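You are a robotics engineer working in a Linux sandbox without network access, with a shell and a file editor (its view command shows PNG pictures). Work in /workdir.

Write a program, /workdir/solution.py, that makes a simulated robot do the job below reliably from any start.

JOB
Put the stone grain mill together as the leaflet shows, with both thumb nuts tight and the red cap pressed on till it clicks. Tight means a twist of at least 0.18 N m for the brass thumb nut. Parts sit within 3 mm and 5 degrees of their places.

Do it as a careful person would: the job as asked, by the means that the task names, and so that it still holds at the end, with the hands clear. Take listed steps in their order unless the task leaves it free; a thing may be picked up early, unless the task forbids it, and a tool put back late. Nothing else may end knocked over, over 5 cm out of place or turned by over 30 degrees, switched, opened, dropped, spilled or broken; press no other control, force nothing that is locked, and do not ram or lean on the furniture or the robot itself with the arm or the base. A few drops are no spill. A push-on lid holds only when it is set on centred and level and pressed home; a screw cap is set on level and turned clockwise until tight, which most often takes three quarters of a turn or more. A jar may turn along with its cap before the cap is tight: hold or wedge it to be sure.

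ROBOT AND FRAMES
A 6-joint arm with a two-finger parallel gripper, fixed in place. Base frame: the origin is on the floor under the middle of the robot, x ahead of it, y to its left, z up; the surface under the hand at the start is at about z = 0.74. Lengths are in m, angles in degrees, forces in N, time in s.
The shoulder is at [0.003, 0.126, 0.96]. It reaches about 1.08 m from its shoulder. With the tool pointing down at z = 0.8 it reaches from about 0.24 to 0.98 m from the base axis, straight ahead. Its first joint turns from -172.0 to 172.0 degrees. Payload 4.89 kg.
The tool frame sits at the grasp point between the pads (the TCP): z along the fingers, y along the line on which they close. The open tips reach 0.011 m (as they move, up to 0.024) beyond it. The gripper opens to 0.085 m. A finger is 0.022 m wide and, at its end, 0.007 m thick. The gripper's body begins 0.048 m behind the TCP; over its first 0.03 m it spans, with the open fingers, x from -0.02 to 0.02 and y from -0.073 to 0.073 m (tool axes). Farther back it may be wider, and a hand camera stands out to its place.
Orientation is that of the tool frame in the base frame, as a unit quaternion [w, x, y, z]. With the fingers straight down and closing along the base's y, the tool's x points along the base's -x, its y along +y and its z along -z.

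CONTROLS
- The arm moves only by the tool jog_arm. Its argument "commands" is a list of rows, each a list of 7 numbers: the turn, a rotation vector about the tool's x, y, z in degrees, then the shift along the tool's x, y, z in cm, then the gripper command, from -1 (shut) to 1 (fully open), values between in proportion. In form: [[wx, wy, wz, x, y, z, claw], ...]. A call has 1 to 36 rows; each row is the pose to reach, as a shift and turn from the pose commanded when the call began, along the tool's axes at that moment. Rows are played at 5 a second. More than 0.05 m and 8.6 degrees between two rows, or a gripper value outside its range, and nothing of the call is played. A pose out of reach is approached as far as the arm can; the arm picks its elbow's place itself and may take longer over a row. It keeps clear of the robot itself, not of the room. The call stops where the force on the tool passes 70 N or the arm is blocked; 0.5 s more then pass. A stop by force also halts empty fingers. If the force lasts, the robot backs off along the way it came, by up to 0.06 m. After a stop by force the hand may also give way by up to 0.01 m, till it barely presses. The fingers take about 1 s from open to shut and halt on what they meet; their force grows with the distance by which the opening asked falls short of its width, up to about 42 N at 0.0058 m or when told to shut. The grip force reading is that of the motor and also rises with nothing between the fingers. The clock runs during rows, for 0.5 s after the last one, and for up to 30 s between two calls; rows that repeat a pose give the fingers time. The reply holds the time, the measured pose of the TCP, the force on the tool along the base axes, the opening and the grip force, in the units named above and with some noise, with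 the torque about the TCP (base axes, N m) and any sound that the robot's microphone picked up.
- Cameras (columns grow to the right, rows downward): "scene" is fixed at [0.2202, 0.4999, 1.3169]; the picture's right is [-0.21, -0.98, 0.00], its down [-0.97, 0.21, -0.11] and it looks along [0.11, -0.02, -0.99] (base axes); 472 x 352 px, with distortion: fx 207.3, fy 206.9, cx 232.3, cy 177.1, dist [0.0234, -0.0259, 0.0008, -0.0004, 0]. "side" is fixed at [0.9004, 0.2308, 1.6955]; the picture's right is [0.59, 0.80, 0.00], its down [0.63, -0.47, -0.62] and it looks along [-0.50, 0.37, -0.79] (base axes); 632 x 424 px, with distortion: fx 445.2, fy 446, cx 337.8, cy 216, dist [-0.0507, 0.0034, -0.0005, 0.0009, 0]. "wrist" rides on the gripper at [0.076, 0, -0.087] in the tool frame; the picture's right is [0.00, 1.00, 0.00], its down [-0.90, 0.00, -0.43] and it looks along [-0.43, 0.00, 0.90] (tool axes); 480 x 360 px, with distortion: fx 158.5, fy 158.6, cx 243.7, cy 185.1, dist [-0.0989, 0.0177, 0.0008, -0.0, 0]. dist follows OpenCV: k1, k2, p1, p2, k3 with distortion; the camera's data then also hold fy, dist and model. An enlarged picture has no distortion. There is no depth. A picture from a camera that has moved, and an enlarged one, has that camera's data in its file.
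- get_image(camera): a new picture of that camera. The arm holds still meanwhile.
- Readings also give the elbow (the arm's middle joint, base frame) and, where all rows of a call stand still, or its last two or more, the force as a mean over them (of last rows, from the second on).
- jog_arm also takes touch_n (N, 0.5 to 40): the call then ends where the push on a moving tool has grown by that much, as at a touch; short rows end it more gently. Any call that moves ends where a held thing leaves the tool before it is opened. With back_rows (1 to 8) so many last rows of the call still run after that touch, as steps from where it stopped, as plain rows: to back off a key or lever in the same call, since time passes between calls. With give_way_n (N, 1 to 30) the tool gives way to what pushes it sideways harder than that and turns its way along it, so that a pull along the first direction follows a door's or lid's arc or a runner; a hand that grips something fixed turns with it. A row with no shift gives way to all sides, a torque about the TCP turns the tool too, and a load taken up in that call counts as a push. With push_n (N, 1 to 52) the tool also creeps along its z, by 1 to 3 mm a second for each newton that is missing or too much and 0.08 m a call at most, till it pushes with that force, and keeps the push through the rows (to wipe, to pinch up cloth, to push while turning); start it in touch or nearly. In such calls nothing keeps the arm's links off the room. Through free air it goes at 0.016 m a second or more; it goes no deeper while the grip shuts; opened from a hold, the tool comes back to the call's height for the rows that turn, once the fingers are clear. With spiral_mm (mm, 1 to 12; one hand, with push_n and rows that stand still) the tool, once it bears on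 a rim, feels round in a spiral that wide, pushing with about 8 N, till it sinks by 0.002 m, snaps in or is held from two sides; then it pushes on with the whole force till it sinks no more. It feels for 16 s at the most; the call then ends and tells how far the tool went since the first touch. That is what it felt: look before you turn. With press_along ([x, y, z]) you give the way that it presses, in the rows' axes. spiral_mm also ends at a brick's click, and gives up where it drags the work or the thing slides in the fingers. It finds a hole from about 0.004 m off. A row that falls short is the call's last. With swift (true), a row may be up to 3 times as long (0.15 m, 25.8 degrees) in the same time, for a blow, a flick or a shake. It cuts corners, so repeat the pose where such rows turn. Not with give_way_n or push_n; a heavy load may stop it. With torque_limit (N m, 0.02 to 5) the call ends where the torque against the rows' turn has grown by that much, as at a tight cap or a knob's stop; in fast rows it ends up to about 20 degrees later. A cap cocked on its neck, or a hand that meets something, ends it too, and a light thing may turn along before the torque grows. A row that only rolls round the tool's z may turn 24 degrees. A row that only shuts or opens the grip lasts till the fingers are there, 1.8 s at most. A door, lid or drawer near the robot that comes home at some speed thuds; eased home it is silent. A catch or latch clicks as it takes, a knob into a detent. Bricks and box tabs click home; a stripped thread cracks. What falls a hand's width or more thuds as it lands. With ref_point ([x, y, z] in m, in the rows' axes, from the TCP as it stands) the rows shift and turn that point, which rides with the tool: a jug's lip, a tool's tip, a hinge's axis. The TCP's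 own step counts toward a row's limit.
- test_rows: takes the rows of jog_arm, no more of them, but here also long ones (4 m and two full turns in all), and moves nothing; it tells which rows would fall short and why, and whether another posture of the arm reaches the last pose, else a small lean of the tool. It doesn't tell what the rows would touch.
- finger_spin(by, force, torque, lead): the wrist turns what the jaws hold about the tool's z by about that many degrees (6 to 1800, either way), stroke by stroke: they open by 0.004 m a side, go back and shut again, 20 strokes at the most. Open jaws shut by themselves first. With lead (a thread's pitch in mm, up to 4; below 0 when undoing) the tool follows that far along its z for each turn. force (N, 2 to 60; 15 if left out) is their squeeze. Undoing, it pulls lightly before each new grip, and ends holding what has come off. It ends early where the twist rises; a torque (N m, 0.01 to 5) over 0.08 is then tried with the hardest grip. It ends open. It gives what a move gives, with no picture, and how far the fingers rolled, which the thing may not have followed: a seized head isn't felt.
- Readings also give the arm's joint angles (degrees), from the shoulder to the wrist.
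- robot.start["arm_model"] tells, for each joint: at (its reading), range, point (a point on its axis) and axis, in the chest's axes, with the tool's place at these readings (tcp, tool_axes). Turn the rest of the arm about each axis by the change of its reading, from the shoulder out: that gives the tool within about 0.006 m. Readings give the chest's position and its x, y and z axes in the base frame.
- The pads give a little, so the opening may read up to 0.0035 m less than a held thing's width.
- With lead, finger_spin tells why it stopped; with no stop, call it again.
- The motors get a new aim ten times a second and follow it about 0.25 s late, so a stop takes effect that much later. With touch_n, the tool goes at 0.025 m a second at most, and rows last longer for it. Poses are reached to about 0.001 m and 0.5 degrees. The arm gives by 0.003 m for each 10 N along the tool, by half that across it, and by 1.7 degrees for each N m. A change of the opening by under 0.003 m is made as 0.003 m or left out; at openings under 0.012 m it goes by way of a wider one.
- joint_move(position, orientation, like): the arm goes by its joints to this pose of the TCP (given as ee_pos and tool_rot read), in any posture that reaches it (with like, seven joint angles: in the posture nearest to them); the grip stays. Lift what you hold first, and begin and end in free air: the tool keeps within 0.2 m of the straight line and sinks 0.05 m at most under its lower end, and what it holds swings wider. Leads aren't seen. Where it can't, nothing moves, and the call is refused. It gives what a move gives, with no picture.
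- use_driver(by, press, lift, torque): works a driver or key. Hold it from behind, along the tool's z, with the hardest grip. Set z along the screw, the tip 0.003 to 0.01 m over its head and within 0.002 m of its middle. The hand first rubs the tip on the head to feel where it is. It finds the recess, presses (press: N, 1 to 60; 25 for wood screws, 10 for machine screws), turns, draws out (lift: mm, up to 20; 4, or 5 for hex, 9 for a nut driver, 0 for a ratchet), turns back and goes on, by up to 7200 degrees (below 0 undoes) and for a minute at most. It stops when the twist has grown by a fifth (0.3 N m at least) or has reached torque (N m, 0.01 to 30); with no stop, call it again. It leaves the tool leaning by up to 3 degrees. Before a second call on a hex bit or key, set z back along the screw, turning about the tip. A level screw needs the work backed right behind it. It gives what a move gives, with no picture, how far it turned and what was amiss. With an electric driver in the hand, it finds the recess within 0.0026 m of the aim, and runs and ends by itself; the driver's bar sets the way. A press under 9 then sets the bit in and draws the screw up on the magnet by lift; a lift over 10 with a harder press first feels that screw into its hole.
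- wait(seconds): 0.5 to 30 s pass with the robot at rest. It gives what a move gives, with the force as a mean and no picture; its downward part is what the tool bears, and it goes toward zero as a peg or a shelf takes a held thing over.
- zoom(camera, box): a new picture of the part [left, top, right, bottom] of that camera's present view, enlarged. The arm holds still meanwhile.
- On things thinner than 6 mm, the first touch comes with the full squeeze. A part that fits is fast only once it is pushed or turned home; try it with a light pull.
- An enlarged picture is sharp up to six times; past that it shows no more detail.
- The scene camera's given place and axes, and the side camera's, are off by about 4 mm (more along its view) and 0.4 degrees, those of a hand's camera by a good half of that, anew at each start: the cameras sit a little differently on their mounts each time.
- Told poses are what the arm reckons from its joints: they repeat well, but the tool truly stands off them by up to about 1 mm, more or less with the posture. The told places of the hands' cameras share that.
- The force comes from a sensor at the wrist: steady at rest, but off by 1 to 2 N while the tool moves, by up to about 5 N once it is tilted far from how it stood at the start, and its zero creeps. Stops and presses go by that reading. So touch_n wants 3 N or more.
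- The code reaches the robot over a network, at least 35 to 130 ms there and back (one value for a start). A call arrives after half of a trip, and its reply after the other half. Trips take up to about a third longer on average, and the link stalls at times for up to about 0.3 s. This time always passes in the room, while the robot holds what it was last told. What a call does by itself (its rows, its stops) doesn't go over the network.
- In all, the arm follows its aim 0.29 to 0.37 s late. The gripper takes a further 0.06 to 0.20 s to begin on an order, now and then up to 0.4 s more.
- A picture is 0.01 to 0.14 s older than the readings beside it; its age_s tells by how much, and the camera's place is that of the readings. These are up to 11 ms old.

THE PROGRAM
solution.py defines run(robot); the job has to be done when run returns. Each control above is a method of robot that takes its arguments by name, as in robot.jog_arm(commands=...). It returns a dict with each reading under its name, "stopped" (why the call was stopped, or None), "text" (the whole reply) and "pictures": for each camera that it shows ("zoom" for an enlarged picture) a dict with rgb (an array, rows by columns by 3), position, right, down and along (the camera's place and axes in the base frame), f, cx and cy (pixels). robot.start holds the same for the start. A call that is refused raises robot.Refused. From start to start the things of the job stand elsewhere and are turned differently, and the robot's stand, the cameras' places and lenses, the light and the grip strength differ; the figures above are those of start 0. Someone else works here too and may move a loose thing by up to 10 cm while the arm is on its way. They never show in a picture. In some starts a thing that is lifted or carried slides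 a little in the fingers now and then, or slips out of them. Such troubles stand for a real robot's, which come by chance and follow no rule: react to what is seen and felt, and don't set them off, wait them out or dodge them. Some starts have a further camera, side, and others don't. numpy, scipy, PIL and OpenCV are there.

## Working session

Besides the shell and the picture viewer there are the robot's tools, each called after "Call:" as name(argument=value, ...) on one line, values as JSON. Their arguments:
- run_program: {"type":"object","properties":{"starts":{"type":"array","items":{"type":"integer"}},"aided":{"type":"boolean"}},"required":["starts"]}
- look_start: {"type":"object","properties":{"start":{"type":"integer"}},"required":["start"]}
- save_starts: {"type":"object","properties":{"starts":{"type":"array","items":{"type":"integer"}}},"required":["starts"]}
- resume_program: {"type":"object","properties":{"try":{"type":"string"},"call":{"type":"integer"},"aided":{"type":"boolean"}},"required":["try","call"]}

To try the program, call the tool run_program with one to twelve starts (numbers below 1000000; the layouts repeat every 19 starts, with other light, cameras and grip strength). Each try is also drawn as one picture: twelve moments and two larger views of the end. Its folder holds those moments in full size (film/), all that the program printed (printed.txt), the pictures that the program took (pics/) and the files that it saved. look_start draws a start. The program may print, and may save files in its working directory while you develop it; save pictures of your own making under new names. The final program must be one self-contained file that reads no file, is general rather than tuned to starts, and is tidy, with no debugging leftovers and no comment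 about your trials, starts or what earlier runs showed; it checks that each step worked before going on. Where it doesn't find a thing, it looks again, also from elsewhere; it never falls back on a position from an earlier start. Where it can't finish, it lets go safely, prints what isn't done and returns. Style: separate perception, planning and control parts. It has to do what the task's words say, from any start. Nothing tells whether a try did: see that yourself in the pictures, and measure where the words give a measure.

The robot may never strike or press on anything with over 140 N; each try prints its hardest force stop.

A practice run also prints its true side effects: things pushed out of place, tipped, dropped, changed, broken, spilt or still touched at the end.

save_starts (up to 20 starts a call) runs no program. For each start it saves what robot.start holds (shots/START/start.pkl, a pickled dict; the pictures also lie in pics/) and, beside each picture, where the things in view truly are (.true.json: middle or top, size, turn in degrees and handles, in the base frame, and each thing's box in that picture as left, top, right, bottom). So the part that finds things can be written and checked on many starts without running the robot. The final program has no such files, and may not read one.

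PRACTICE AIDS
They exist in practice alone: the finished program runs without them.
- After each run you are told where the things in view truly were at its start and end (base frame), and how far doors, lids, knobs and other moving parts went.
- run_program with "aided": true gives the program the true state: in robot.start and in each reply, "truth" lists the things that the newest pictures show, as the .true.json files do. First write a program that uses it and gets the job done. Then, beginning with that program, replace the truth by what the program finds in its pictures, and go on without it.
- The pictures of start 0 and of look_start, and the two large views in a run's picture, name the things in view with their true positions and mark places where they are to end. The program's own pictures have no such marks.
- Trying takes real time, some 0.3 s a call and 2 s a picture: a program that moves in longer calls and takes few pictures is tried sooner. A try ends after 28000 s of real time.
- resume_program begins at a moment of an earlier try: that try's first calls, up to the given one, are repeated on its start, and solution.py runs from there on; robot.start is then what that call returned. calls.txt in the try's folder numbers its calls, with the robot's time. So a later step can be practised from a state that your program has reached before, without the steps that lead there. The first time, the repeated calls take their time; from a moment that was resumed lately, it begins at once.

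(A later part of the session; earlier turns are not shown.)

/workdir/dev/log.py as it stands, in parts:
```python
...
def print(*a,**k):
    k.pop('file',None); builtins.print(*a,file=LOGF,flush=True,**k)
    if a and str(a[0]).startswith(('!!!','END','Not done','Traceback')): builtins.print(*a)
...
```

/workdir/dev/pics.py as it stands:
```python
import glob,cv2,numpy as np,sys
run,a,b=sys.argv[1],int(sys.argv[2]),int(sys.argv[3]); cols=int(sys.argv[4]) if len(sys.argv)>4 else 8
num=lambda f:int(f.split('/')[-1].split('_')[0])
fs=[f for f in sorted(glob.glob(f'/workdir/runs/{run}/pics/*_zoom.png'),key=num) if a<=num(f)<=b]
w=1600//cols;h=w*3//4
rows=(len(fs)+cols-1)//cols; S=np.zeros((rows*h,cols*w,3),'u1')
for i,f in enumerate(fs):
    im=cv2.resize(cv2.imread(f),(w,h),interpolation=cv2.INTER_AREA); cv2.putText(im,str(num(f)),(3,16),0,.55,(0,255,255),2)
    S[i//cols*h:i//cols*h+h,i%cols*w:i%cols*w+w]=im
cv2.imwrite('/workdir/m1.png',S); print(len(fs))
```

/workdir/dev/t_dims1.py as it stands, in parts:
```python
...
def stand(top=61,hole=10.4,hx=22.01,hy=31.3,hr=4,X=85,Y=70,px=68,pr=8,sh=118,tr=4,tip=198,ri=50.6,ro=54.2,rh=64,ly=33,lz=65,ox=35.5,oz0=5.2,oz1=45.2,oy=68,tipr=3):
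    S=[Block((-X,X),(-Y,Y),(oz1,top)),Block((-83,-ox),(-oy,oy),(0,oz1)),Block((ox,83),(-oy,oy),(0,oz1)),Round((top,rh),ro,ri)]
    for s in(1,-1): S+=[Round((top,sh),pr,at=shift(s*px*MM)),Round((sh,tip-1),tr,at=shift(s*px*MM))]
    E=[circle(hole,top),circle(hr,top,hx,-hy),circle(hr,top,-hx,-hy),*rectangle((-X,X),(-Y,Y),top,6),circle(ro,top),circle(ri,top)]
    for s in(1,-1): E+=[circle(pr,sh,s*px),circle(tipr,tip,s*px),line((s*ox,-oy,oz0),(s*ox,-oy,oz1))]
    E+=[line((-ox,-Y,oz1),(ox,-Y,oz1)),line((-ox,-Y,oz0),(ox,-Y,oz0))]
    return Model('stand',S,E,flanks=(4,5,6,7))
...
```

Call:
run_program(starts=[1031,1032,1033,1034,1035,1036,1037,1038,1039,1040])

```text
start 1031: the program ran to its end; ended at 1642 s after 680 calls; force stops 0; side effects: none; picture: runs/053_start1031/film.png
truly, at the start (base frame, m): beech mill stand middle [0.43, 0.57, 0.851], turned 0.0 degrees; bronze bush middle [0.547, 0.481, 0.765], turned -27.0 degrees; flat-sided bed stone middle [0.075, 0.505, 0.762], turned 0.0 degrees; steel spindle middle [0.092, 0.62, 0.84], turned 0.0 degrees; white spacer ring middle [0.135, 0.394, 0.756], turned 157.0 degrees; round runner stone middle [0.19, 0.505, 0.768], turned 0.0 degrees; beech casing middle [0.61, 0.585, 0.781], turned -125.0 degrees; copper hopper middle [0.791, 0.606, 0.778], turned 165.0 degrees; dark bridge bar middle [0.69, 0.485, 0.758], turned 0.0 degrees; black crank middle [0.269, 0.432, 0.764], turned -97.0 degrees; flour catcher middle [0.394, 0.406, 0.77], turned 132.0 degrees; black sleeve middle [0.79, 0.439, 0.777], turned -13.0 degrees; black sleeve middle [0.808, 0.384, 0.777], turned 95.0 degrees; brass thumb nut middle [0.744, 0.439, 0.759], turned 13.0 degrees; brass thumb nut middle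 [0.656, 0.442, 0.759], turned 98.0 degrees; red spindle cap middle [0.642, 0.341, 0.759], turned -167.0 degrees
truly, at the end (base frame, m): beech mill stand middle [0.43, 0.57, 0.851], turned 0.0 degrees; bronze bush middle [0.43, 0.57, 0.813], turned -26.0 degrees; flat-sided bed stone middle [0.431, 0.569, 0.824], turned 0.0 degrees; steel spindle middle [0.43, 0.57, 0.89], turned -1.0 degrees; white spacer ring middle [0.429, 0.569, 0.83], turned -11.0 degrees; round runner stone middle [0.43, 0.569, 0.851], turned 0.0 degrees; beech casing middle [0.43, 0.57, 0.843], turned -126.0 degrees; copper hopper middle [0.431, 0.57, 0.892], turned 173.0 degrees; dark bridge bar middle [0.43, 0.57, 0.93], turned 0.0 degrees; black crank middle [0.477, 0.57, 0.969], turned -1.0 degrees; flour catcher middle [0.43, 0.536, 0.778], turned 0.0 degrees; black sleeve middle [0.363, 0.57, 0.899], turned -4.0 degrees; black sleeve middle [0.498, 0.57, 0.899], turned 94.0 degrees; brass thumb nut middle [0.498, 0.57, 0.943], turned -15.0 degrees; brass thumb nut middle [0.362, 0.57, 0.943], turned 62.0 degrees; red spindle cap middle [0.431, 0.57, 0.973], turned -170.0 degrees

start 1032: the program ran to its end; ended at 1545 s after 676 calls; force stops 0; side effects: none; picture: runs/053_start1032/film.png
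truly, at the start (base frame, m): beech mill stand middle [0.553, 0.512, 0.851], turned 65.0 degrees; bronze bush middle [0.467, 0.285, 0.765], turned 15.0 degrees; flat-sided bed stone middle [0.175, 0.455, 0.762], turned 0.0 degrees; steel spindle middle [0.192, 0.57, 0.84], turned 0.0 degrees; white spacer ring middle [0.159, 0.334, 0.756], turned 46.0 degrees; round runner stone middle [0.29, 0.455, 0.768], turned 0.0 degrees; beech casing middle [0.72, 0.545, 0.781], turned 0.0 degrees; copper hopper middle [0.905, 0.539, 0.778], turned -22.0 degrees; dark bridge bar middle [0.911, 0.431, 0.758], turned -177.0 degrees; black crank middle [0.329, 0.573, 0.787], turned 95.0 degrees; flour catcher middle [0.581, 0.324, 0.77], turned 41.0 degrees; black sleeve middle [0.833, 0.334, 0.777], turned 51.0 degrees; black sleeve middle [0.882, 0.29, 0.777], turned -54.0 degrees; brass thumb nut middle [0.79, 0.318, 0.759], turned 79.0 degrees; brass thumb nut middle [0.802, 0.56, 0.759], turned -85.0 degrees; red spindle cap middle [0.386, 0.434, 0.759], turned 36.0 degrees
truly, at the end (base frame, m): beech mill stand middle [0.553, 0.512, 0.851], turned 65.0 degrees; bronze bush middle [0.553, 0.512, 0.813], turned 15.0 degrees; flat-sided bed stone middle [0.552, 0.511, 0.824], turned -115.0 degrees; steel spindle middle [0.553, 0.512, 0.89], turned -25.0 degrees; white spacer ring middle [0.553, 0.511, 0.83], turned 80.0 degrees; round runner stone middle [0.553, 0.512, 0.851], turned -115.0 degrees; beech casing middle [0.553, 0.511, 0.843], turned -50.0 degrees; copper hopper middle [0.553, 0.511, 0.892], turned -64.0 degrees; dark bridge bar middle [0.553, 0.512, 0.93], turned -115.0 degrees; black crank middle [0.573, 0.554, 0.969], turned 65.0 degrees; flour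 catcher middle [0.584, 0.497, 0.778], turned 65.0 degrees; black sleeve middle [0.524, 0.45, 0.899], turned 50.0 degrees; black sleeve middle [0.581, 0.574, 0.899], turned -55.0 degrees; brass thumb nut middle [0.582, 0.574, 0.943], turned 61.0 degrees; brass thumb nut middle [0.525, 0.45, 0.943], turned -116.0 degrees; red spindle cap middle [0.554, 0.512, 0.973], turned 38.0 degrees

start 1033: the program ran to its end; ended at 1627 s after 651 calls; force stops 0; side effects: none; picture: runs/053_start1033/film.png
truly, at the start (base frame, m): beech mill stand middle [0.282, 0.584, 0.851], turned -172.0 degrees; bronze bush middle [0.266, 0.353, 0.765], turned 30.0 degrees; flat-sided bed stone middle [0.058, 0.327, 0.762], turned -163.0 degrees; steel spindle middle [-0.008, 0.57, 0.84], turned 0.0 degrees; white spacer ring middle [-0.025, 0.351, 0.756], turned 173.0 degrees; round runner stone middle [0.09, 0.455, 0.768], turned 0.0 degrees; beech casing middle [0.488, 0.55, 0.781], turned -179.0 degrees; copper hopper middle [0.614, 0.57, 0.778], turned -178.0 degrees; dark bridge bar middle [0.642, 0.368, 0.758], turned 80.0 degrees; black crank middle [0.094, 0.57, 0.789], turned 0.0 degrees; flour catcher middle [0.185, 0.345, 0.77], turned 0.0 degrees; black sleeve middle [0.573, 0.304, 0.777], turned 178.0 degrees; black sleeve middle [0.312, 0.401, 0.777], turned -127.0 degrees; brass thumb nut middle [0.361, 0.317, 0.759], turned -92.0 degrees; brass thumb nut middle [0.712, 0.427, 0.759], turned -35.0 degrees; red spindle cap middle [0.456, 0.464, 0.759], turned 82.0 degrees
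truly, at the end (base frame, m): beech mill stand middle [0.282, 0.584, 0.851], turned -172.0 degrees; bronze bush middle [0.282, 0.584, 0.813], turned 33.0 degrees; flat-sided bed stone middle [0.282, 0.584, 0.824], turned -172.0 degrees; steel spindle middle [0.282, 0.584, 0.89], turned 8.0 degrees; white spacer ring middle [0.282, 0.585, 0.83], turned 11.0 degrees; round runner stone middle [0.282, 0.584, 0.851], turned 8.0 degrees; beech casing middle [0.282, 0.584, 0.843], turned 179.0 degrees; copper hopper middle [0.281, 0.583, 0.892], turned -178.0 degrees; dark bridge bar middle [0.282, 0.583, 0.93], turned 8.0 degrees; black crank middle [0.236, 0.578, 0.969], turned -172.0 degrees; flour catcher middle [0.277, 0.618, 0.778], turned -172.0 degrees; black sleeve middle [0.215, 0.574, 0.899], turned 171.0 degrees; black sleeve middle [0.349, 0.594, 0.899], turned -129.0 degrees; brass thumb nut middle [0.215, 0.574, 0.943], turned -115.0 degrees; brass thumb nut middle [0.349, 0.594, 0.943], turned -69.0 degrees; red spindle cap middle [0.282, 0.584, 0.973], turned 80.0 degrees

start 1034: the program ran to its end; ended at 1923 s after 788 calls; force stops 0; side effects: none; picture: runs/053_start1034/film.png
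truly, at the start (base frame, m): beech mill stand middle [0.361, 0.621, 0.851], turned 86.0 degrees; bronze bush middle [0.393, 0.42, 0.765], turned 4.0 degrees; flat-sided bed stone middle [-0.025, 0.555, 0.762], turned 0.0 degrees; steel spindle middle [-0.008, 0.67, 0.84], turned 0.0 degrees; white spacer ring middle [0.003, 0.45, 0.756], turned -13.0 degrees; round runner stone middle [0.09, 0.555, 0.768], turned 0.0 degrees; beech casing middle [0.52, 0.645, 0.781], turned 0.0 degrees; copper hopper middle [0.692, 0.662, 0.778], turned 142.0 degrees; dark bridge bar middle [0.59, 0.535, 0.758], turned 0.0 degrees; black crank middle [0.187, 0.634, 0.764], turned 102.0 degrees; flour catcher middle [0.276, 0.397, 0.77], turned -72.0 degrees; black sleeve middle [0.614, 0.386, 0.777], turned -161.0 degrees; black sleeve middle [0.706, 0.507, 0.777], turned -134.0 degrees; brass thumb nut middle [0.289, 0.494, 0.759], turned -156.0 degrees; brass thumb nut middle [0.487, 0.452, 0.759], turned -60.0 degrees; red spindle cap middle [0.43, 0.475, 0.759], turned -67.0 degrees
truly, at the end (base frame, m): beech mill stand middle [0.361, 0.621, 0.851], turned 86.0 degrees; bronze bush middle [0.362, 0.621, 0.813], turned -4.0 degrees; flat-sided bed stone middle [0.361, 0.621, 0.824], turned 86.0 degrees; steel spindle middle [0.362, 0.621, 0.89], turned -4.0 degrees; white spacer ring middle [0.361, 0.621, 0.83], turned 3.0 degrees; round runner stone middle [0.362, 0.621, 0.851], turned -94.0 degrees; beech casing middle [0.362, 0.621, 0.843], turned 8.0 degrees; copper hopper middle [0.363, 0.621, 0.892], turned 136.0 degrees; dark bridge bar middle [0.362, 0.621, 0.93], turned 86.0 degrees; black crank middle [0.365, 0.668, 0.969], turned 86.0 degrees; flour catcher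 middle [0.394, 0.619, 0.778], turned 86.0 degrees; black sleeve middle [0.366, 0.689, 0.899], turned -164.0 degrees; black sleeve middle [0.357, 0.553, 0.899], turned -135.0 degrees; brass thumb nut middle [0.366, 0.689, 0.943], turned -176.0 degrees; brass thumb nut middle [0.357, 0.553, 0.943], turned -83.0 degrees; red spindle cap middle [0.362, 0.622, 0.973], turned -70.0 degrees
Trying again: the part has slipped out of the fingers.
Trying again: the part has slipped out of the fingers.

start 1035: the program ran to its end; ended at 1862 s after 769 calls; force stops 0; side effects: none; picture: runs/053_start1035/film.png
truly, at the start (base frame, m): beech mill stand middle [0.355, 0.72, 0.851], turned -94.0 degrees; bronze bush middle [0.368, 0.587, 0.765], turned -102.0 degrees; flat-sided bed stone middle [0.025, 0.655, 0.762], turned 0.0 degrees; steel spindle middle [0.042, 0.77, 0.84], turned 0.0 degrees; white spacer ring middle [0.024, 0.552, 0.756], turned 80.0 degrees; round runner stone middle [0.14, 0.655, 0.768], turned 0.0 degrees; beech casing middle [0.57, 0.745, 0.781], turned 0.0 degrees; copper hopper middle [0.759, 0.748, 0.778], turned -115.0 degrees; dark bridge bar middle [0.58, 0.503, 0.758], turned 179.0 degrees; black crank middle [0.144, 0.77, 0.789], turned 0.0 degrees; flour catcher middle [0.235, 0.507, 0.77], turned -121.0 degrees; black sleeve middle [0.475, 0.773, 0.777], turned -44.0 degrees; black sleeve middle [0.424, 0.59, 0.777], turned -68.0 degrees; brass thumb nut middle [0.727, 0.585, 0.759], turned -151.0 degrees; brass thumb nut middle [0.409, 0.505, 0.759], turned -168.0 degrees; red spindle cap middle [0.611, 0.623, 0.759], turned -174.0 degrees
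truly, at the end (base frame, m): beech mill stand middle [0.383, 0.681, 0.851], turned -108.0 degrees; bronze bush middle [0.383, 0.682, 0.813], turned -87.0 degrees; flat-sided bed stone middle [0.383, 0.682, 0.824], turned -108.0 degrees; steel spindle middle [0.383, 0.682, 0.89], turned -18.0 degrees; white spacer ring middle [0.383, 0.682, 0.83], turned -27.0 degrees; round runner stone middle [0.382, 0.682, 0.851], turned -108.0 degrees; beech casing middle [0.384, 0.681, 0.843], turned 2.0 degrees; copper hopper middle [0.384, 0.681, 0.892], turned -170.0 degrees; dark bridge bar middle [0.383, 0.682, 0.93], turned -108.0 degrees; black crank middle [0.368, 0.638, 0.969], turned -108.0 degrees; flour catcher middle [0.351, 0.692, 0.778], turned -108.0 degrees; black sleeve middle [0.403, 0.746, 0.899], turned -51.0 degrees; black sleeve middle [0.362, 0.617, 0.899], turned -62.0 degrees; brass thumb nut middle [0.403, 0.746, 0.943], turned -174.0 degrees; brass thumb nut middle [0.362, 0.617, 0.943], turned 162.0 degrees; red spindle cap middle [0.383, 0.681, 0.973], turned -174.0 degrees

start 1036: the program ran to its end; ended at 2031 s after 840 calls; force stops 0; side effects: none; picture: runs/053_start1036/film.png
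truly, at the start (base frame, m): beech mill stand middle [0.503, 0.733, 0.851], turned 11.0 degrees; bronze bush middle [0.337, 0.721, 0.765], turned 174.0 degrees; flat-sided bed stone middle [0.125, 0.655, 0.762], turned 0.0 degrees; steel spindle middle [0.142, 0.77, 0.84], turned 0.0 degrees; white spacer ring middle [0.098, 0.533, 0.756], turned 57.0 degrees; round runner stone middle [0.24, 0.655, 0.768], turned 0.0 degrees; beech casing middle [0.688, 0.748, 0.781], turned 12.0 degrees; copper hopper middle [0.854, 0.695, 0.778], turned -95.0 degrees; dark bridge bar middle [0.705, 0.659, 0.758], turned -178.0 degrees; black crank middle [0.244, 0.77, 0.789], turned 0.0 degrees; flour catcher middle [0.367, 0.501, 0.77], turned 23.0 degrees; black sleeve middle [0.847, 0.489, 0.777], turned -15.0 degrees; black sleeve middle [0.412, 0.609, 0.777], turned 138.0 degrees; brass thumb nut middle [0.586, 0.487, 0.759], turned -78.0 degrees; brass thumb nut middle [0.671, 0.508, 0.759], turned -6.0 degrees; red spindle cap middle [0.523, 0.516, 0.759], turned 84.0 degrees
truly, at the end (base frame, m): beech mill stand middle [0.48, 0.701, 0.851], turned 4.0 degrees; bronze bush middle [0.48, 0.701, 0.813], turned -154.0 degrees; flat-sided bed stone middle [0.48, 0.701, 0.824], turned 4.0 degrees; steel spindle middle [0.48, 0.701, 0.89], turned 3.0 degrees; white spacer ring middle [0.48, 0.701, 0.83], turned 24.0 degrees; round runner stone middle [0.48, 0.701, 0.851], turned 4.0 degrees; beech casing middle [0.48, 0.701, 0.843], turned 25.0 degrees; copper hopper middle [0.479, 0.701, 0.892], turned -46.0 degrees; dark bridge bar middle [0.48, 0.701, 0.93], turned -177.0 degrees; black crank middle [0.527, 0.704, 0.969], turned 3.0 degrees; flour catcher middle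 [0.482, 0.667, 0.778], turned 4.0 degrees; black sleeve middle [0.412, 0.697, 0.899], turned 107.0 degrees; black sleeve middle [0.547, 0.706, 0.899], turned 144.0 degrees; brass thumb nut middle [0.548, 0.705, 0.943], turned -97.0 degrees; brass thumb nut middle [0.412, 0.697, 0.943], turned -46.0 degrees; red spindle cap middle [0.481, 0.702, 0.973], turned 84.0 degrees
Trying again: the part has slipped out of the fingers.
Trying again: the part has slipped out of the fingers.
Trying again: the fingers met something on their way to the hopper.
Trying again: the hopper isn't where it was.
Trying again: the part has slipped out of the fingers.

start 1037: the program ran to its end; ended at 1574 s after 677 calls; force stops 0; side effects: none; picture: runs/053_start1037/film.png
truly, at the start (base frame, m): beech mill stand middle [0.405, 0.65, 0.851], turned 178.0 degrees; bronze bush middle [0.589, 0.56, 0.765], turned -56.0 degrees; flat-sided bed stone middle [0.096, 0.484, 0.762], turned 170.0 degrees; steel spindle middle [0.142, 0.72, 0.84], turned 0.0 degrees; white spacer ring middle [0.17, 0.493, 0.756], turned 97.0 degrees; round runner stone middle [0.24, 0.605, 0.768], turned 0.0 degrees; beech casing middle [0.603, 0.464, 0.781], turned -102.0 degrees; copper hopper middle [0.844, 0.694, 0.778], turned 129.0 degrees; dark bridge bar middle [0.74, 0.585, 0.758], turned 0.0 degrees; black crank middle [0.425, 0.526, 0.764], turned -167.0 degrees; flour catcher middle [0.338, 0.441, 0.77], turned -89.0 degrees; black sleeve middle [0.851, 0.462, 0.777], turned -98.0 degrees; black sleeve middle [0.473, 0.436, 0.777], turned 165.0 degrees; brass thumb nut middle [0.645, 0.682, 0.759], turned 39.0 degrees; brass thumb nut middle [0.62, 0.607, 0.759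], turned 179.0 degrees; red spindle cap middle [0.421, 0.462, 0.759], turned -152.0 degrees
truly, at the end (base frame, m): beech mill stand middle [0.405, 0.65, 0.851], turned 178.0 degrees; bronze bush middle [0.405, 0.65, 0.813], turned -53.0 degrees; flat-sided bed stone middle [0.405, 0.65, 0.824], turned 177.0 degrees; steel spindle middle [0.405, 0.65, 0.89], turned -2.0 degrees; white spacer ring middle [0.406, 0.65, 0.83], turned 52.0 degrees; round runner stone middle [0.405, 0.65, 0.851], turned -2.0 degrees; beech casing middle [0.406, 0.65, 0.843], turned -102.0 degrees; copper hopper middle [0.406, 0.65, 0.892], turned 171.0 degrees; dark bridge bar middle [0.405, 0.651, 0.93], turned -2.0 degrees; black crank middle [0.359, 0.652, 0.969], turned 178.0 degrees; flour catcher middle [0.407, 0.683, 0.778], turned 178.0 degrees; black sleeve middle [0.473, 0.648, 0.899], turned -101.0 degrees; black sleeve middle [0.337, 0.652, 0.899], turned 154.0 degrees; brass thumb nut middle [0.473, 0.648, 0.943], turned 2.0 degrees; brass thumb nut middle [0.337, 0.652, 0.943], turned 156.0 degrees; red spindle cap middle [0.405, 0.651, 0.973], turned -153.0 degrees

start 1038: the program ran to its end; ended at 1983 s after 783 calls; force stops 0; side effects: none; picture: runs/053_start1038/film.png
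truly, at the start (base frame, m): beech mill stand middle [0.267, 0.788, 0.851], turned -4.0 degrees; bronze bush middle [0.378, 0.648, 0.765], turned 164.0 degrees; flat-sided bed stone middle [-0.025, 0.655, 0.762], turned 0.0 degrees; steel spindle middle [-0.008, 0.77, 0.84], turned 0.0 degrees; white spacer ring middle [-0.009, 0.536, 0.756], turned -106.0 degrees; round runner stone middle [0.09, 0.655, 0.768], turned 0.0 degrees; beech casing middle [0.532, 0.726, 0.781], turned 111.0 degrees; copper hopper middle [0.692, 0.715, 0.778], turned 148.0 degrees; dark bridge bar middle [0.509, 0.56, 0.758], turned -65.0 degrees; black crank middle [0.169, 0.62, 0.764], turned -94.0 degrees; flour catcher middle [0.266, 0.559, 0.77], turned -176.0 degrees; black sleeve middle [0.38, 0.496, 0.777], turned 137.0 degrees; black sleeve middle [0.349, 0.596, 0.777], turned 77.0 degrees; brass thumb nut middle [0.636, 0.524, 0.759], turned 49.0 degrees; brass thumb nut middle [0.686, 0.557, 0.759], turned -1.0 degrees; red spindle cap middle [0.317, 0.653, 0.759], turned 145.0 degrees
truly, at the end (base frame, m): beech mill stand middle [0.267, 0.788, 0.851], turned -4.0 degrees; bronze bush middle [0.267, 0.788, 0.813], turned 159.0 degrees; flat-sided bed stone middle [0.268, 0.788, 0.824], turned -5.0 degrees; steel spindle middle [0.268, 0.788, 0.89], turned -4.0 degrees; white spacer ring middle [0.268, 0.788, 0.83], turned -50.0 degrees; round runner stone middle [0.267, 0.787, 0.851], turned 176.0 degrees; beech casing middle [0.268, 0.788, 0.843], turned 112.0 degrees; copper hopper middle [0.268, 0.787, 0.892], turned 35.0 degrees; dark bridge bar middle [0.268, 0.788, 0.93], turned 175.0 degrees; black crank middle [0.314, 0.785, 0.969], turned -4.0 degrees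; flour catcher middle [0.264, 0.753, 0.778], turned -5.0 degrees; black sleeve middle [0.335, 0.782, 0.899], turned 137.0 degrees; black sleeve middle [0.199, 0.793, 0.899], turned 79.0 degrees; brass thumb nut middle [0.335, 0.783, 0.943], turned 29.0 degrees; brass thumb nut middle [0.2, 0.793, 0.943], turned -24.0 degrees; red spindle cap middle [0.268, 0.788, 0.973], turned 142.0 degrees
Trying again: the part has slipped out of the fingers.
Trying again: things aren't where they were.
Trying again: the part has slipped out of the fingers.

start 1039: the program ran to its end; ended at 1768 s after 698 calls; force stops 0; side effects: none; picture: runs/053_start1039/film.png
truly, at the start (base frame, m): beech mill stand middle [0.332, 0.534, 0.851], turned -178.0 degrees; bronze bush middle [0.266, 0.425, 0.765], turned -85.0 degrees; flat-sided bed stone middle [-0.021, 0.366, 0.762], turned -155.0 degrees; steel spindle middle [-0.008, 0.62, 0.84], turned 0.0 degrees; white spacer ring middle [0.049, 0.366, 0.756], turned -89.0 degrees; round runner stone middle [0.09, 0.505, 0.768], turned 0.0 degrees; beech casing middle [0.671, 0.587, 0.781], turned 93.0 degrees; copper hopper middle [0.678, 0.378, 0.778], turned 81.0 degrees; dark bridge bar middle [0.59, 0.485, 0.758], turned 0.0 degrees; black crank middle [0.144, 0.666, 0.758], turned -9.0 degrees; flour catcher middle [0.158, 0.341, 0.77], turned -101.0 degrees; black sleeve middle [0.525, 0.572, 0.777], turned -106.0 degrees; black sleeve middle [0.277, 0.353, 0.777], turned -64.0 degrees; brass thumb nut middle [0.357, 0.411, 0.759], turned 81.0 degrees; brass thumb nut middle [0.566, 0.396, 0.759], turned -179.0 degrees; red spindle cap middle [0.501, 0.405, 0.759], turned -176.0 degrees
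truly, at the end (base frame, m): beech mill stand middle [0.332, 0.534, 0.851], turned -178.0 degrees; bronze bush middle [0.332, 0.534, 0.813], turned 1.0 degrees; flat-sided bed stone middle [0.332, 0.534, 0.824], turned -178.0 degrees; steel spindle middle [0.332, 0.534, 0.89], turned 2.0 degrees; white spacer ring middle [0.333, 0.534, 0.83], turned 110.0 degrees; round runner stone middle [0.333, 0.533, 0.851], turned 2.0 degrees; beech casing middle [0.332, 0.535, 0.843], turned 90.0 degrees; copper hopper middle [0.333, 0.536, 0.892], turned 81.0 degrees; dark bridge bar middle [0.332, 0.534, 0.93], turned 2.0 degrees; black crank middle [0.286, 0.532, 0.969], turned -178.0 degrees; flour catcher middle [0.33, 0.567, 0.778], turned -178.0 degrees; black sleeve middle [0.264, 0.531, 0.899], turned -109.0 degrees; black sleeve middle [0.399, 0.537, 0.899], turned -72.0 degrees; brass thumb nut middle [0.4, 0.537, 0.943], turned 46.0 degrees; brass thumb nut middle [0.264, 0.531, 0.943], turned 158.0 degrees; red spindle cap middle [0.332, 0.534, 0.973], turned -173.0 degrees
Trying again: the part has slipped out of the fingers.

start 1040: the program ran to its end; ended at 1931 s after 821 calls; force stops 0; side effects: none; picture: runs/053_start1040/film.png
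truly, at the start (base frame, m): beech mill stand middle [0.272, 0.708, 0.851], turned 13.0 degrees; bronze bush middle [0.337, 0.474, 0.765], turned -60.0 degrees; flat-sided bed stone middle [-0.025, 0.605, 0.762], turned 0.0 degrees; steel spindle middle [-0.008, 0.72, 0.84], turned 0.0 degrees; white spacer ring middle [0.055, 0.483, 0.756], turned -23.0 degrees; round runner stone middle [0.09, 0.605, 0.768], turned 0.0 degrees; beech casing middle [0.52, 0.695, 0.781], turned 0.0 degrees; copper hopper middle [0.714, 0.72, 0.778], turned 14.0 degrees; dark bridge bar middle [0.626, 0.597, 0.758], turned -14.0 degrees; black crank middle [0.094, 0.72, 0.789], turned 0.0 degrees; flour catcher middle [0.267, 0.544, 0.77], turned -93.0 degrees; black sleeve middle [0.184, 0.46, 0.777], turned -151.0 degrees; black sleeve middle [0.443, 0.564, 0.777], turned -103.0 degrees; brass thumb nut middle [0.602, 0.67, 0.759], turned 28.0 degrees; brass thumb nut middle [0.697, 0.507, 0.759], turned 10.0 degrees; red spindle cap middle [0.431, 0.46, 0.759], turned 110.0 degrees
truly, at the end (base frame, m): beech mill stand middle [0.269, 0.723, 0.851], turned 14.0 degrees; bronze bush middle [0.269, 0.723, 0.813], turned -63.0 degrees; flat-sided bed stone middle [0.27, 0.723, 0.824], turned 14.0 degrees; steel spindle middle [0.27, 0.723, 0.89], turned 14.0 degrees; white spacer ring middle [0.27, 0.723, 0.83], turned 179.0 degrees; round runner stone middle [0.27, 0.723, 0.851], turned -166.0 degrees; beech casing middle [0.269, 0.724, 0.843], turned 2.0 degrees; copper hopper middle [0.269, 0.725, 0.892], turned 36.0 degrees; dark bridge bar middle [0.269, 0.723, 0.93], turned 14.0 degrees; black crank middle [0.315, 0.735, 0.969], turned 14.0 degrees; flour catcher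 middle [0.277, 0.69, 0.778], turned 14.0 degrees; black sleeve middle [0.335, 0.74, 0.899], turned -145.0 degrees; black sleeve middle [0.202, 0.707, 0.899], turned -90.0 degrees; brass thumb nut middle [0.335, 0.74, 0.943], turned 10.0 degrees; brass thumb nut middle [0.203, 0.707, 0.943], turned -30.0 degrees; red spindle cap middle [0.27, 0.724, 0.973], turned 101.0 degrees
Trying again: the flour catcher doesn't go in.
Trying again: the flour catcher doesn't go in.
Trying again: the part has slipped out of the fingers.
Trying again: the part has slipped out of the fingers.
Trying again: the part has slipped out of the fingers.
Trying again: the part has slipped out of the fingers.
```

```bash
cd /workdir; cmp solution.py runs/053_start1040/solution.py && cat src/*.py | cmp - solution.py && echo "solution.py is the tried plain build"; ls runs/053_start1040 runs/053_start1040/film; cat runs/053_start1040/printed.txt; grep -c . runs/053_start1040/calls.txt; sed -n 1,5p runs/053_start1040/calls.txt; ls runs/053_start1040/pics | grep 'zoom.png' | head -50 | tr '\n' ' '
```

```text
solution.py is the tried plain build
runs/053_start1040:
calls.txt
film
film.png
pics
printed.txt
solution.py

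runs/053_start1040/film:
00_0s.png
01_42s.png
02_134s.png
03_199s.png
04_294s.png
05_413s.png
06_644s.png
07_890s.png
08_1117s.png
09_1340s.png
10_1689s.png
11_1931s.png
Trying again: the flour catcher doesn't go in.
Trying again: the flour catcher doesn't go in.
Trying again: the part has slipped out of the fingers.
Trying again: the part has slipped out of the fingers.
Trying again: the part has slipped out of the fingers.
Trying again: the part has slipped out of the fingers.
821
1 1.9 s jog_arm
2 6.3 s jog_arm
3 6.3 s zoom
4 10.5 s jog_arm
5 10.5 s zoom
004_zoom.png 006_zoom.png 009_zoom.png 012_zoom.png 014_zoom.png 017_zoom.png 019_zoom.png 022_zoom.png 024_zoom.png 027_zoom.png 030_zoom.png 032_zoom.png 035_zoom.png 038_zoom.png 040_zoom.png 043_zoom.png 045_zoom.png 046_zoom.png 049_zoom.png 051_zoom.png 054_zoom.png 058_zoom.png 063_zoom.png 064_zoom.png 079_zoom.png 083_zoom.png 084_zoom.png 087_zoom.png 088_zoom.png 105_zoom.png 106_zoom.png 117_zoom.png 119_zoom.png 120_zoom.png 122_zoom.png 125_zoom.png 128_zoom.png 131_zoom.png 138_zoom.png 140_zoom.png 143_zoom.png 147_zoom.png 149_zoom.png 150_zoom.png 152_zoom.png 154_zoom.png 161_zoom.png 164_zoom.png 167_zoom.png 168_zoom.png 
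```

View /workdir/runs/053_start1040/film.png

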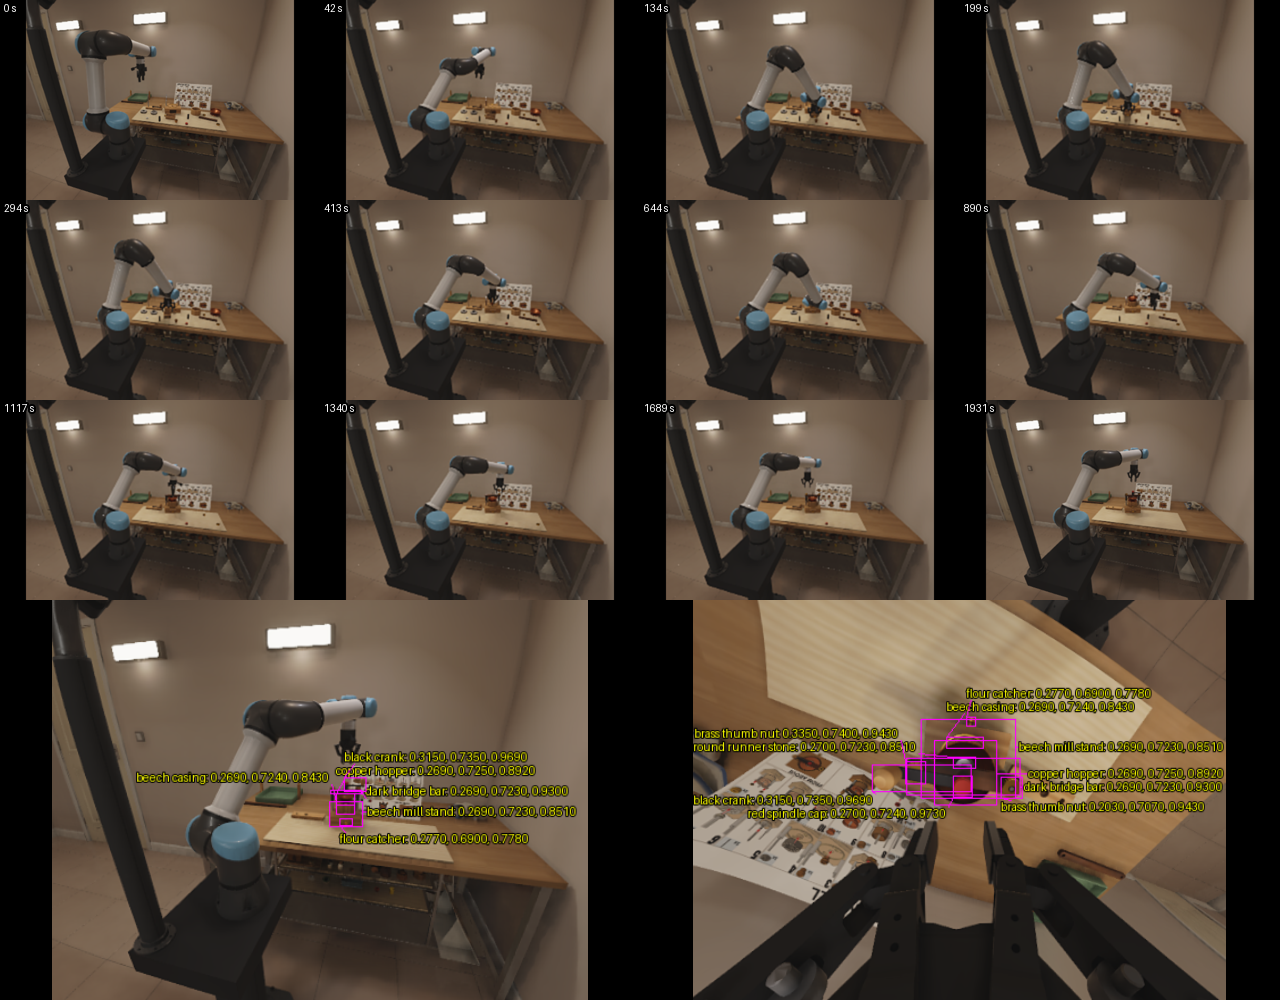

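```bash
cd /workdir && cat > /tmp/chk.py <<'EOF'
import numpy as np
# stand(x,y,yaw); bush bed spindle ring runner casing hopper bridge crank catcher sleeve sleeve nut nut cap: (x,y,z mm) ; yaws bed spindle runner bridge crank catcher
R={
1031:((430,570,0),[(430,570,813),(431,569,824),(430,570,890),(429,569,830),(430,569,851),(430,570,843),(431,570,892),(430,570,930),(477,570,969),(430,536,778),(363,570,899),(498,570,899),(498,570,943),(362,570,943),(431,570,973)],(0,-1,0,0,-1,0)),
1032:((553,512,65),[(553,512,813),(552,511,824),(553,512,890),(553,511,830),(553,512,851),(553,511,843),(553,511,892),(553,512,930),(573,554,969),(584,497,778),(524,450,899),(581,574,899),(582,574,943),(525,450,943),(554,512,973)],(-115,-25,-115,-115,65,65)),
1033:((282,584,-172),[(282,584,813),(282,584,824),(282,584,890),(282,585,830),(282,584,851),(282,584,843),(281,583,892),(282,583,930),(236,578,969),(277,618,778),(215,574,899),(349,594,899),(215,574,943),(349,594,943),(282,584,973)],(-172,8,8,8,-172,-172)),
1034:((361,621,86),[(362,621,813),(361,621,824),(362,621,890),(361,621,830),(362,621,851),(362,621,843),(363,621,892),(362,621,930),(365,668,969),(394,619,778),(366,689,899),(357,553,899),(366,689,943),(357,553,943),(362,622,973)],(86,-4,-94,86,86,86)),
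1035:((383,681,-108),[(383,682,813),(383,682,824),(383,682,890),(383,682,830),(382,682,851),(384,681,843),(384,681,892),(383,682,930),(368,638,969),(351,692,778),(403,746,899),(362,617,899),(403,746,943),(362,617,943),(383,681,973)],(-108,-18,-108,-108,-108,-108)),
1036:((480,701,4),[(480,701,813),(480,701,824),(480,701,890),(480,701,830),(480,701,851),(480,701,843),(479,701,892),(480,701,930),(527,704,969),(482,667,778),(412,697,899),(547,706,899),(548,705,943),(412,697,943),(481,702,973)],(4,3,4,-177,3,4)),
1037:((405,650,178),[(405,650,813),(405,650,824),(405,650,890),(406,650,830),(405,650,851),(406,650,843),(406,650,892),(405,651,930),(359,652,969),(407,683,778),(473,648,899),(337,652,899),(473,648,943),(337,652,943),(405,651,973)],(177,-2,-2,-2,178,178)),
1038:((267,788,-4),[(267,788,813),(268,788,824),(268,788,890),(268,788,830),(267,787,851),(268,788,843),(268,787,892),(268,788,930),(314,785,969),(264,753,778),(335,782,899),(199,793,899),(335,783,943),(200,793,943),(268,788,973)],(-5,-4,176,175,-4,-5)),
1039:((332,534,-178),[(332,534,813),(332,534,824),(332,534,890),(333,534,830),(333,533,851),(332,535,843),(333,536,892),(332,534,930),(286,532,969),(330,567,778),(264,531,899),(399,537,899),(400,537,943),(264,531,943),(332,534,973)],(-178,2,2,2,-178,-178)),
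1040:((269,723,14),[(269,723,813),(270,723,824),(270,723,890),(270,723,830),(270,723,851),(269,724,843),(269,725,892),(269,723,930),(315,735,969),(277,690,778),(335,740,899),(202,707,899),(335,740,943),(203,707,943),(270,724,973)],(14,14,-166,14,14,14))}
N='bush bed spindle ring runner casing hopper bridge crank catcher sleeve sleeve nut nut cap'.split()
W=[(0,0,813),(0,0,824),(0,0,890),(0,0,830),(0,0,851),(0,0,843),(0,0,892),(0,0,930),(46.5,0,969),(0,-34,778),(68,0,899),(68,0,899),(68,0,943),(68,0,943),(0,0,973)]
for s,((x,y,a),P,Y) in R.items():
    c,si=np.cos(np.radians(a)),np.sin(np.radians(a));E=[]
    for n,p,w in zip(N,P,W):
        dx,dy=p[0]-x,p[1]-y;u,v=c*dx+si*dy,-si*dx+c*dy
        if n in('sleeve','nut'):u=abs(u)
        E.append(np.linalg.norm([u-w[0],v-w[1],p[2]-w[2]]))
    T=[abs((t-a+p/2)%p-p/2) for t,p in zip(Y,(180,90,180,180,360,360))]
    print(s,'worst %.1f mm (%s), worst turn %.0f deg'%(max(E),N[int(np.argmax(E))],max(T)))
EOF
python3 /tmp/chk.py; python3 dev/pics.py 053_start1040 54 131 4; grep -n "def enter_drawer" -A16 src/j_job.py; grep -n "def drawer_entry" -A22 src/g_planner.py; grep -c "doesn't go in" runs/*/printed.txt runs/*/log.txt | grep -v ":0"
```

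```text
1031 worst 1.4 mm (bed), worst turn 1 deg
1032 worst 1.4 mm (bed), worst turn 0 deg
1033 worst 1.4 mm (hopper), worst turn 0 deg
1034 worst 2.0 mm (hopper), worst turn 0 deg
1035 worst 1.4 mm (runner), worst turn 0 deg
1036 worst 1.4 mm (cap), worst turn 1 deg
1037 worst 1.3 mm (catcher), worst turn 1 deg
1038 worst 1.4 mm (hopper), worst turn 1 deg
1039 worst 2.2 mm (hopper), worst turn 0 deg
1040 worst 2.0 mm (hopper), worst turn 0 deg
18
73:    def enter_drawer(self, step, seat):
74-        """Bring the flour catcher into its opening, as far as the fingers can go along."""
75-        arm, drawer, tool = self.arm, self.held, self.tool_for(seat)
76-        entry = [pose @ inv(drawer.local) for pose in drawer_entry(self.scene.stand.pose @ step.place)]
77-        self.travel(seat.way[-1] @ tool)
78-        if arm.glide(entry[0], touch_n=5):
79-            arm.trim(entry[0], carry(drawer.local, DRAWER_CORNER))
80-            arm.follow([row for pair in zip(entry, entry[1:]) for row in straight(*pair, 2 * MM, 2) + [pair[1]] * 2])
81-            for _ in range(3):
82-                if arm.glide(tool, 3 * MM, touch_n=4):
83-                    break
84-        if norm((tool - arm.pose)[:3, 3]) > 20 * MM:
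85-            raise Setback("the flour catcher doesn't go in")
86-
87-    def place(self, step):
88-        """Bring the held part to the mill and leave it there. One that slips out over its place may yet be in it."""
89-        part, seat = self.held, self.planner.seat(step)
66:def drawer_entry(home):
67-    """Poses that bring the flour catcher's front into its narrow opening: one lower corner goes in first,
68-    is laid on the floor and then against the wall, and the rest is swung in after it."""
69-    stages = ((-2.5, -6, 2.5, 4.5, 4), (-2.5, 3, 2.5, 4.5, 4), (-2.5, 3, -0.8, 4.5, 4), (-2.5, 4.2, -0.8, 0, 4),
70-              (1.8, 4.2, -0.5, 0, 4), (1.8, 4.2, -0.5, 0, 0), (0, 10, 0.8, 0, 0), (0, 7, 0.8, 0, 0))
71-    return [home @ shift(x * MM, y * MM - DRAWER_MOUTH, z * MM) @
72-            about(DRAWER_CORNER, turn("z", yaw) @ turn("x", pitch)) for x, y, z, pitch, yaw in stages]
73-
74-
75-class Hold:
76-    """Where the pads take a part, in mm in its frame: from above and closing along y, but turned by yaw and roll.
77-
78-    Their corners may reach `depth` below the centre and, for a part that lies on its side, `aside` beside it.
79-    """
80-
81-    def __init__(self, x, y, z, width, depth, yaw=0, roll=0, aside=None, cost=0.0):
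82-        self.at = shift(x * MM, y * MM, z * MM) @ turn("z", yaw) @ turn("x", roll)
83-        self.width, self.depth, self.aside = width * MM, depth * MM, aside and aside * MM
84-        self.cost = cost + 0.3 * bool(aside)
85-        self.wide = min(self.width + 13 * MM, OPEN)
86-        self.loose = min(self.width + 9 * MM, OPEN)
87-
88-    @property
runs/014_start3/printed.txt:3
runs/014_start7/printed.txt:3
runs/020_start3/printed.txt:3
runs/026_start66/printed.txt:1
runs/026_start67/printed.txt:1
runs/027_start78/printed.txt:1
runs/027_start82/printed.txt:1
runs/027_start88/printed.txt:2
runs/027_start91/printed.txt:2
runs/027_start92/printed.txt:1
runs/028_start95/printed.txt:1
runs/034_start126/printed.txt:1
runs/034_start127/printed.txt:1
runs/034_start131/printed.txt:1
runs/034_start135/printed.txt:1
runs/034_start136/printed.txt:1
runs/035_start139/printed.txt:2
runs/035_start141/printed.txt:2
runs/035_start150/printed.txt:2
runs/035_start169/printed.txt:3
runs/038_start143/printed.txt:1
runs/038_start145/printed.txt:1
runs/038_start150/printed.txt:1
runs/053_start1040/printed.txt:2
runs/026_start66/log.txt:1
runs/026_start67/log.txt:1
runs/027_start78/log.txt:1
runs/027_start82/log.txt:1
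runs/027_start88/log.txt:2
runs/027_start91/log.txt:2
runs/027_start92/log.txt:1
runs/028_start95/log.txt:1
runs/034_start126/log.txt:1
runs/034_start127/log.txt:1
runs/034_start131/log.txt:1
runs/034_start135/log.txt:1
runs/034_start136/log.txt:1
runs/035_start139/log.txt:2
runs/035_start141/log.txt:2
runs/035_start150/log.txt:2
runs/035_start169/log.txt:3
runs/038_start143/log.txt:1
runs/038_start145/log.txt:1
runs/038_start150/log.txt:1
```

View /workdir/m1.png

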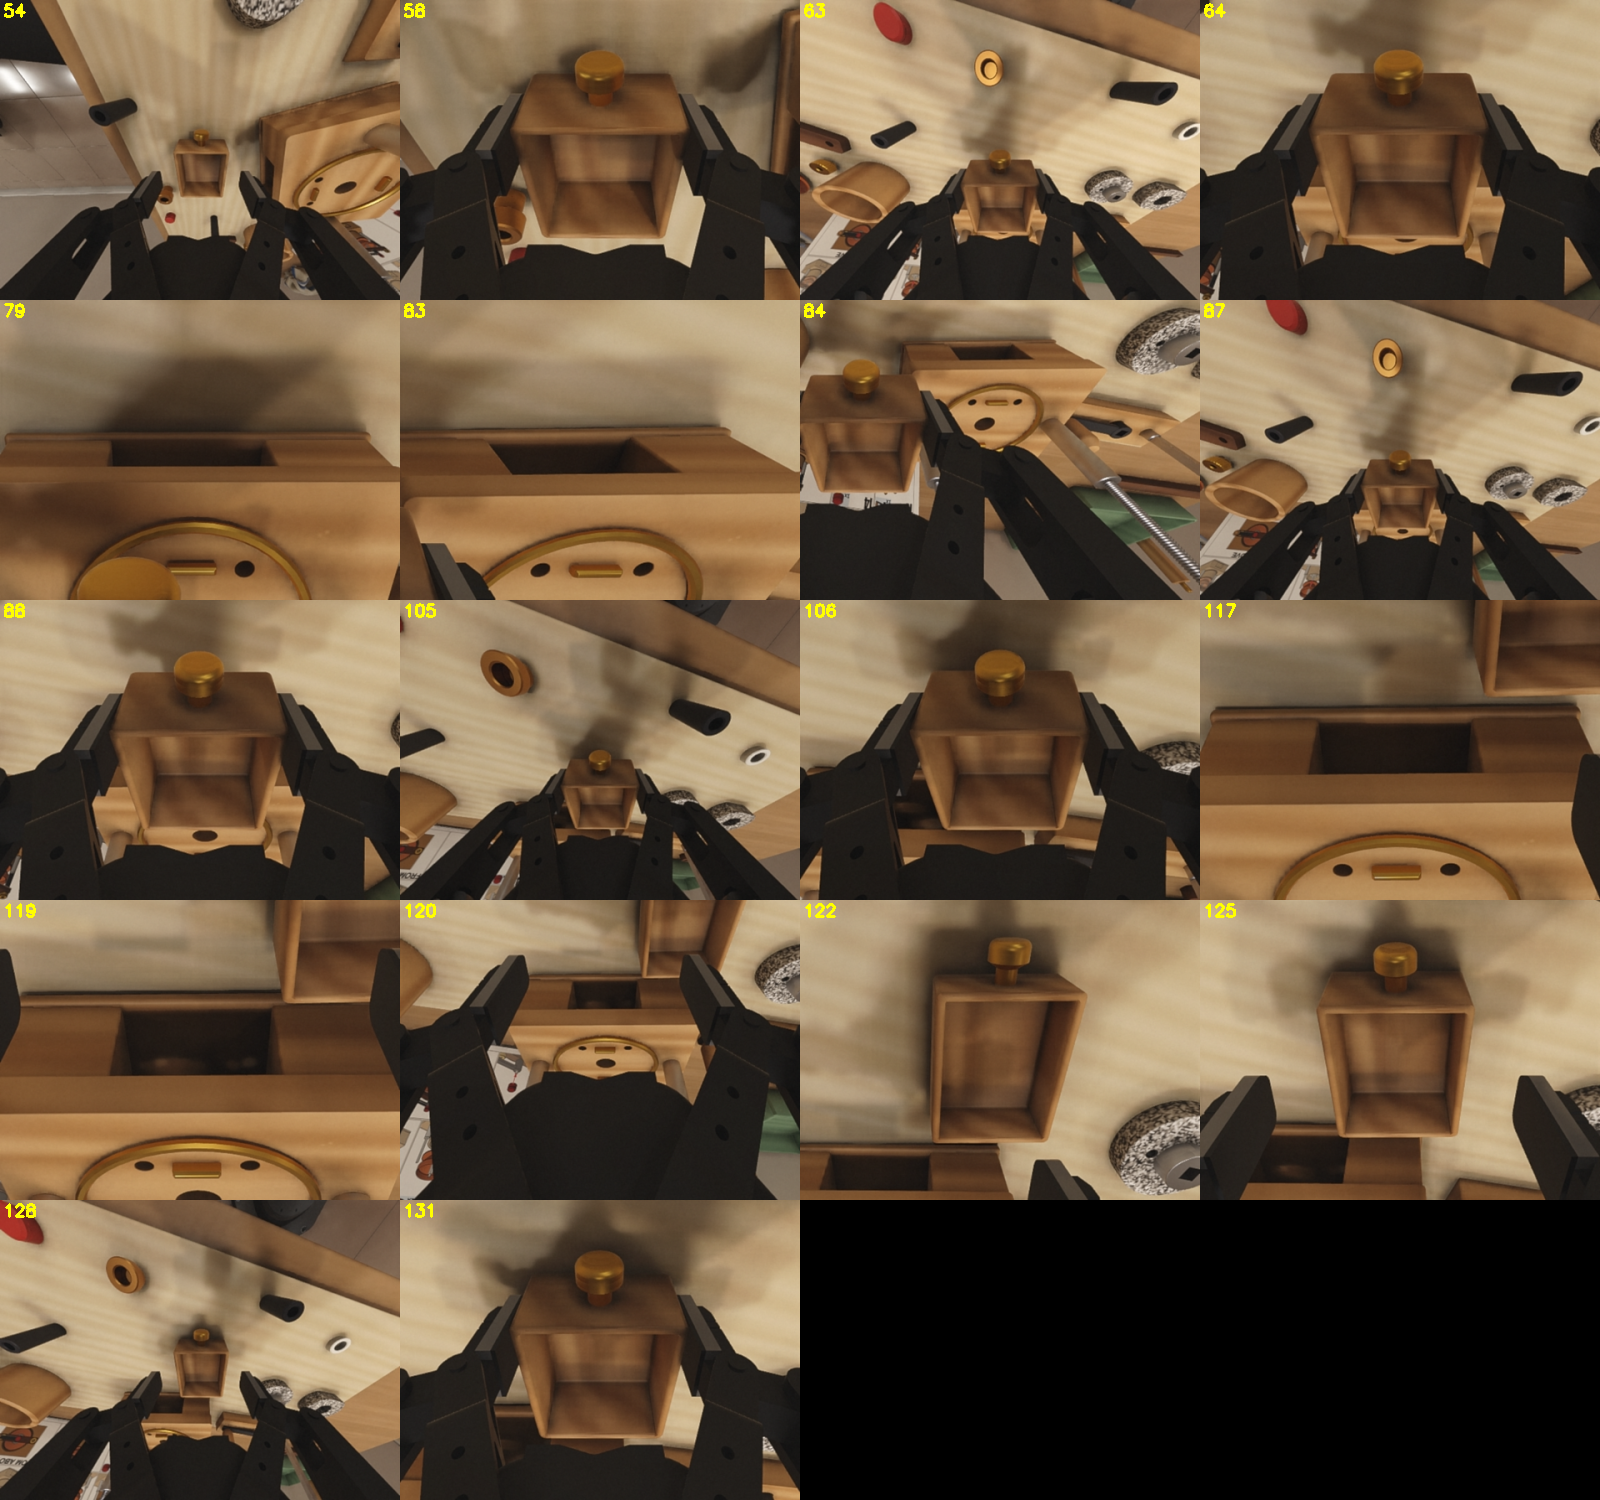

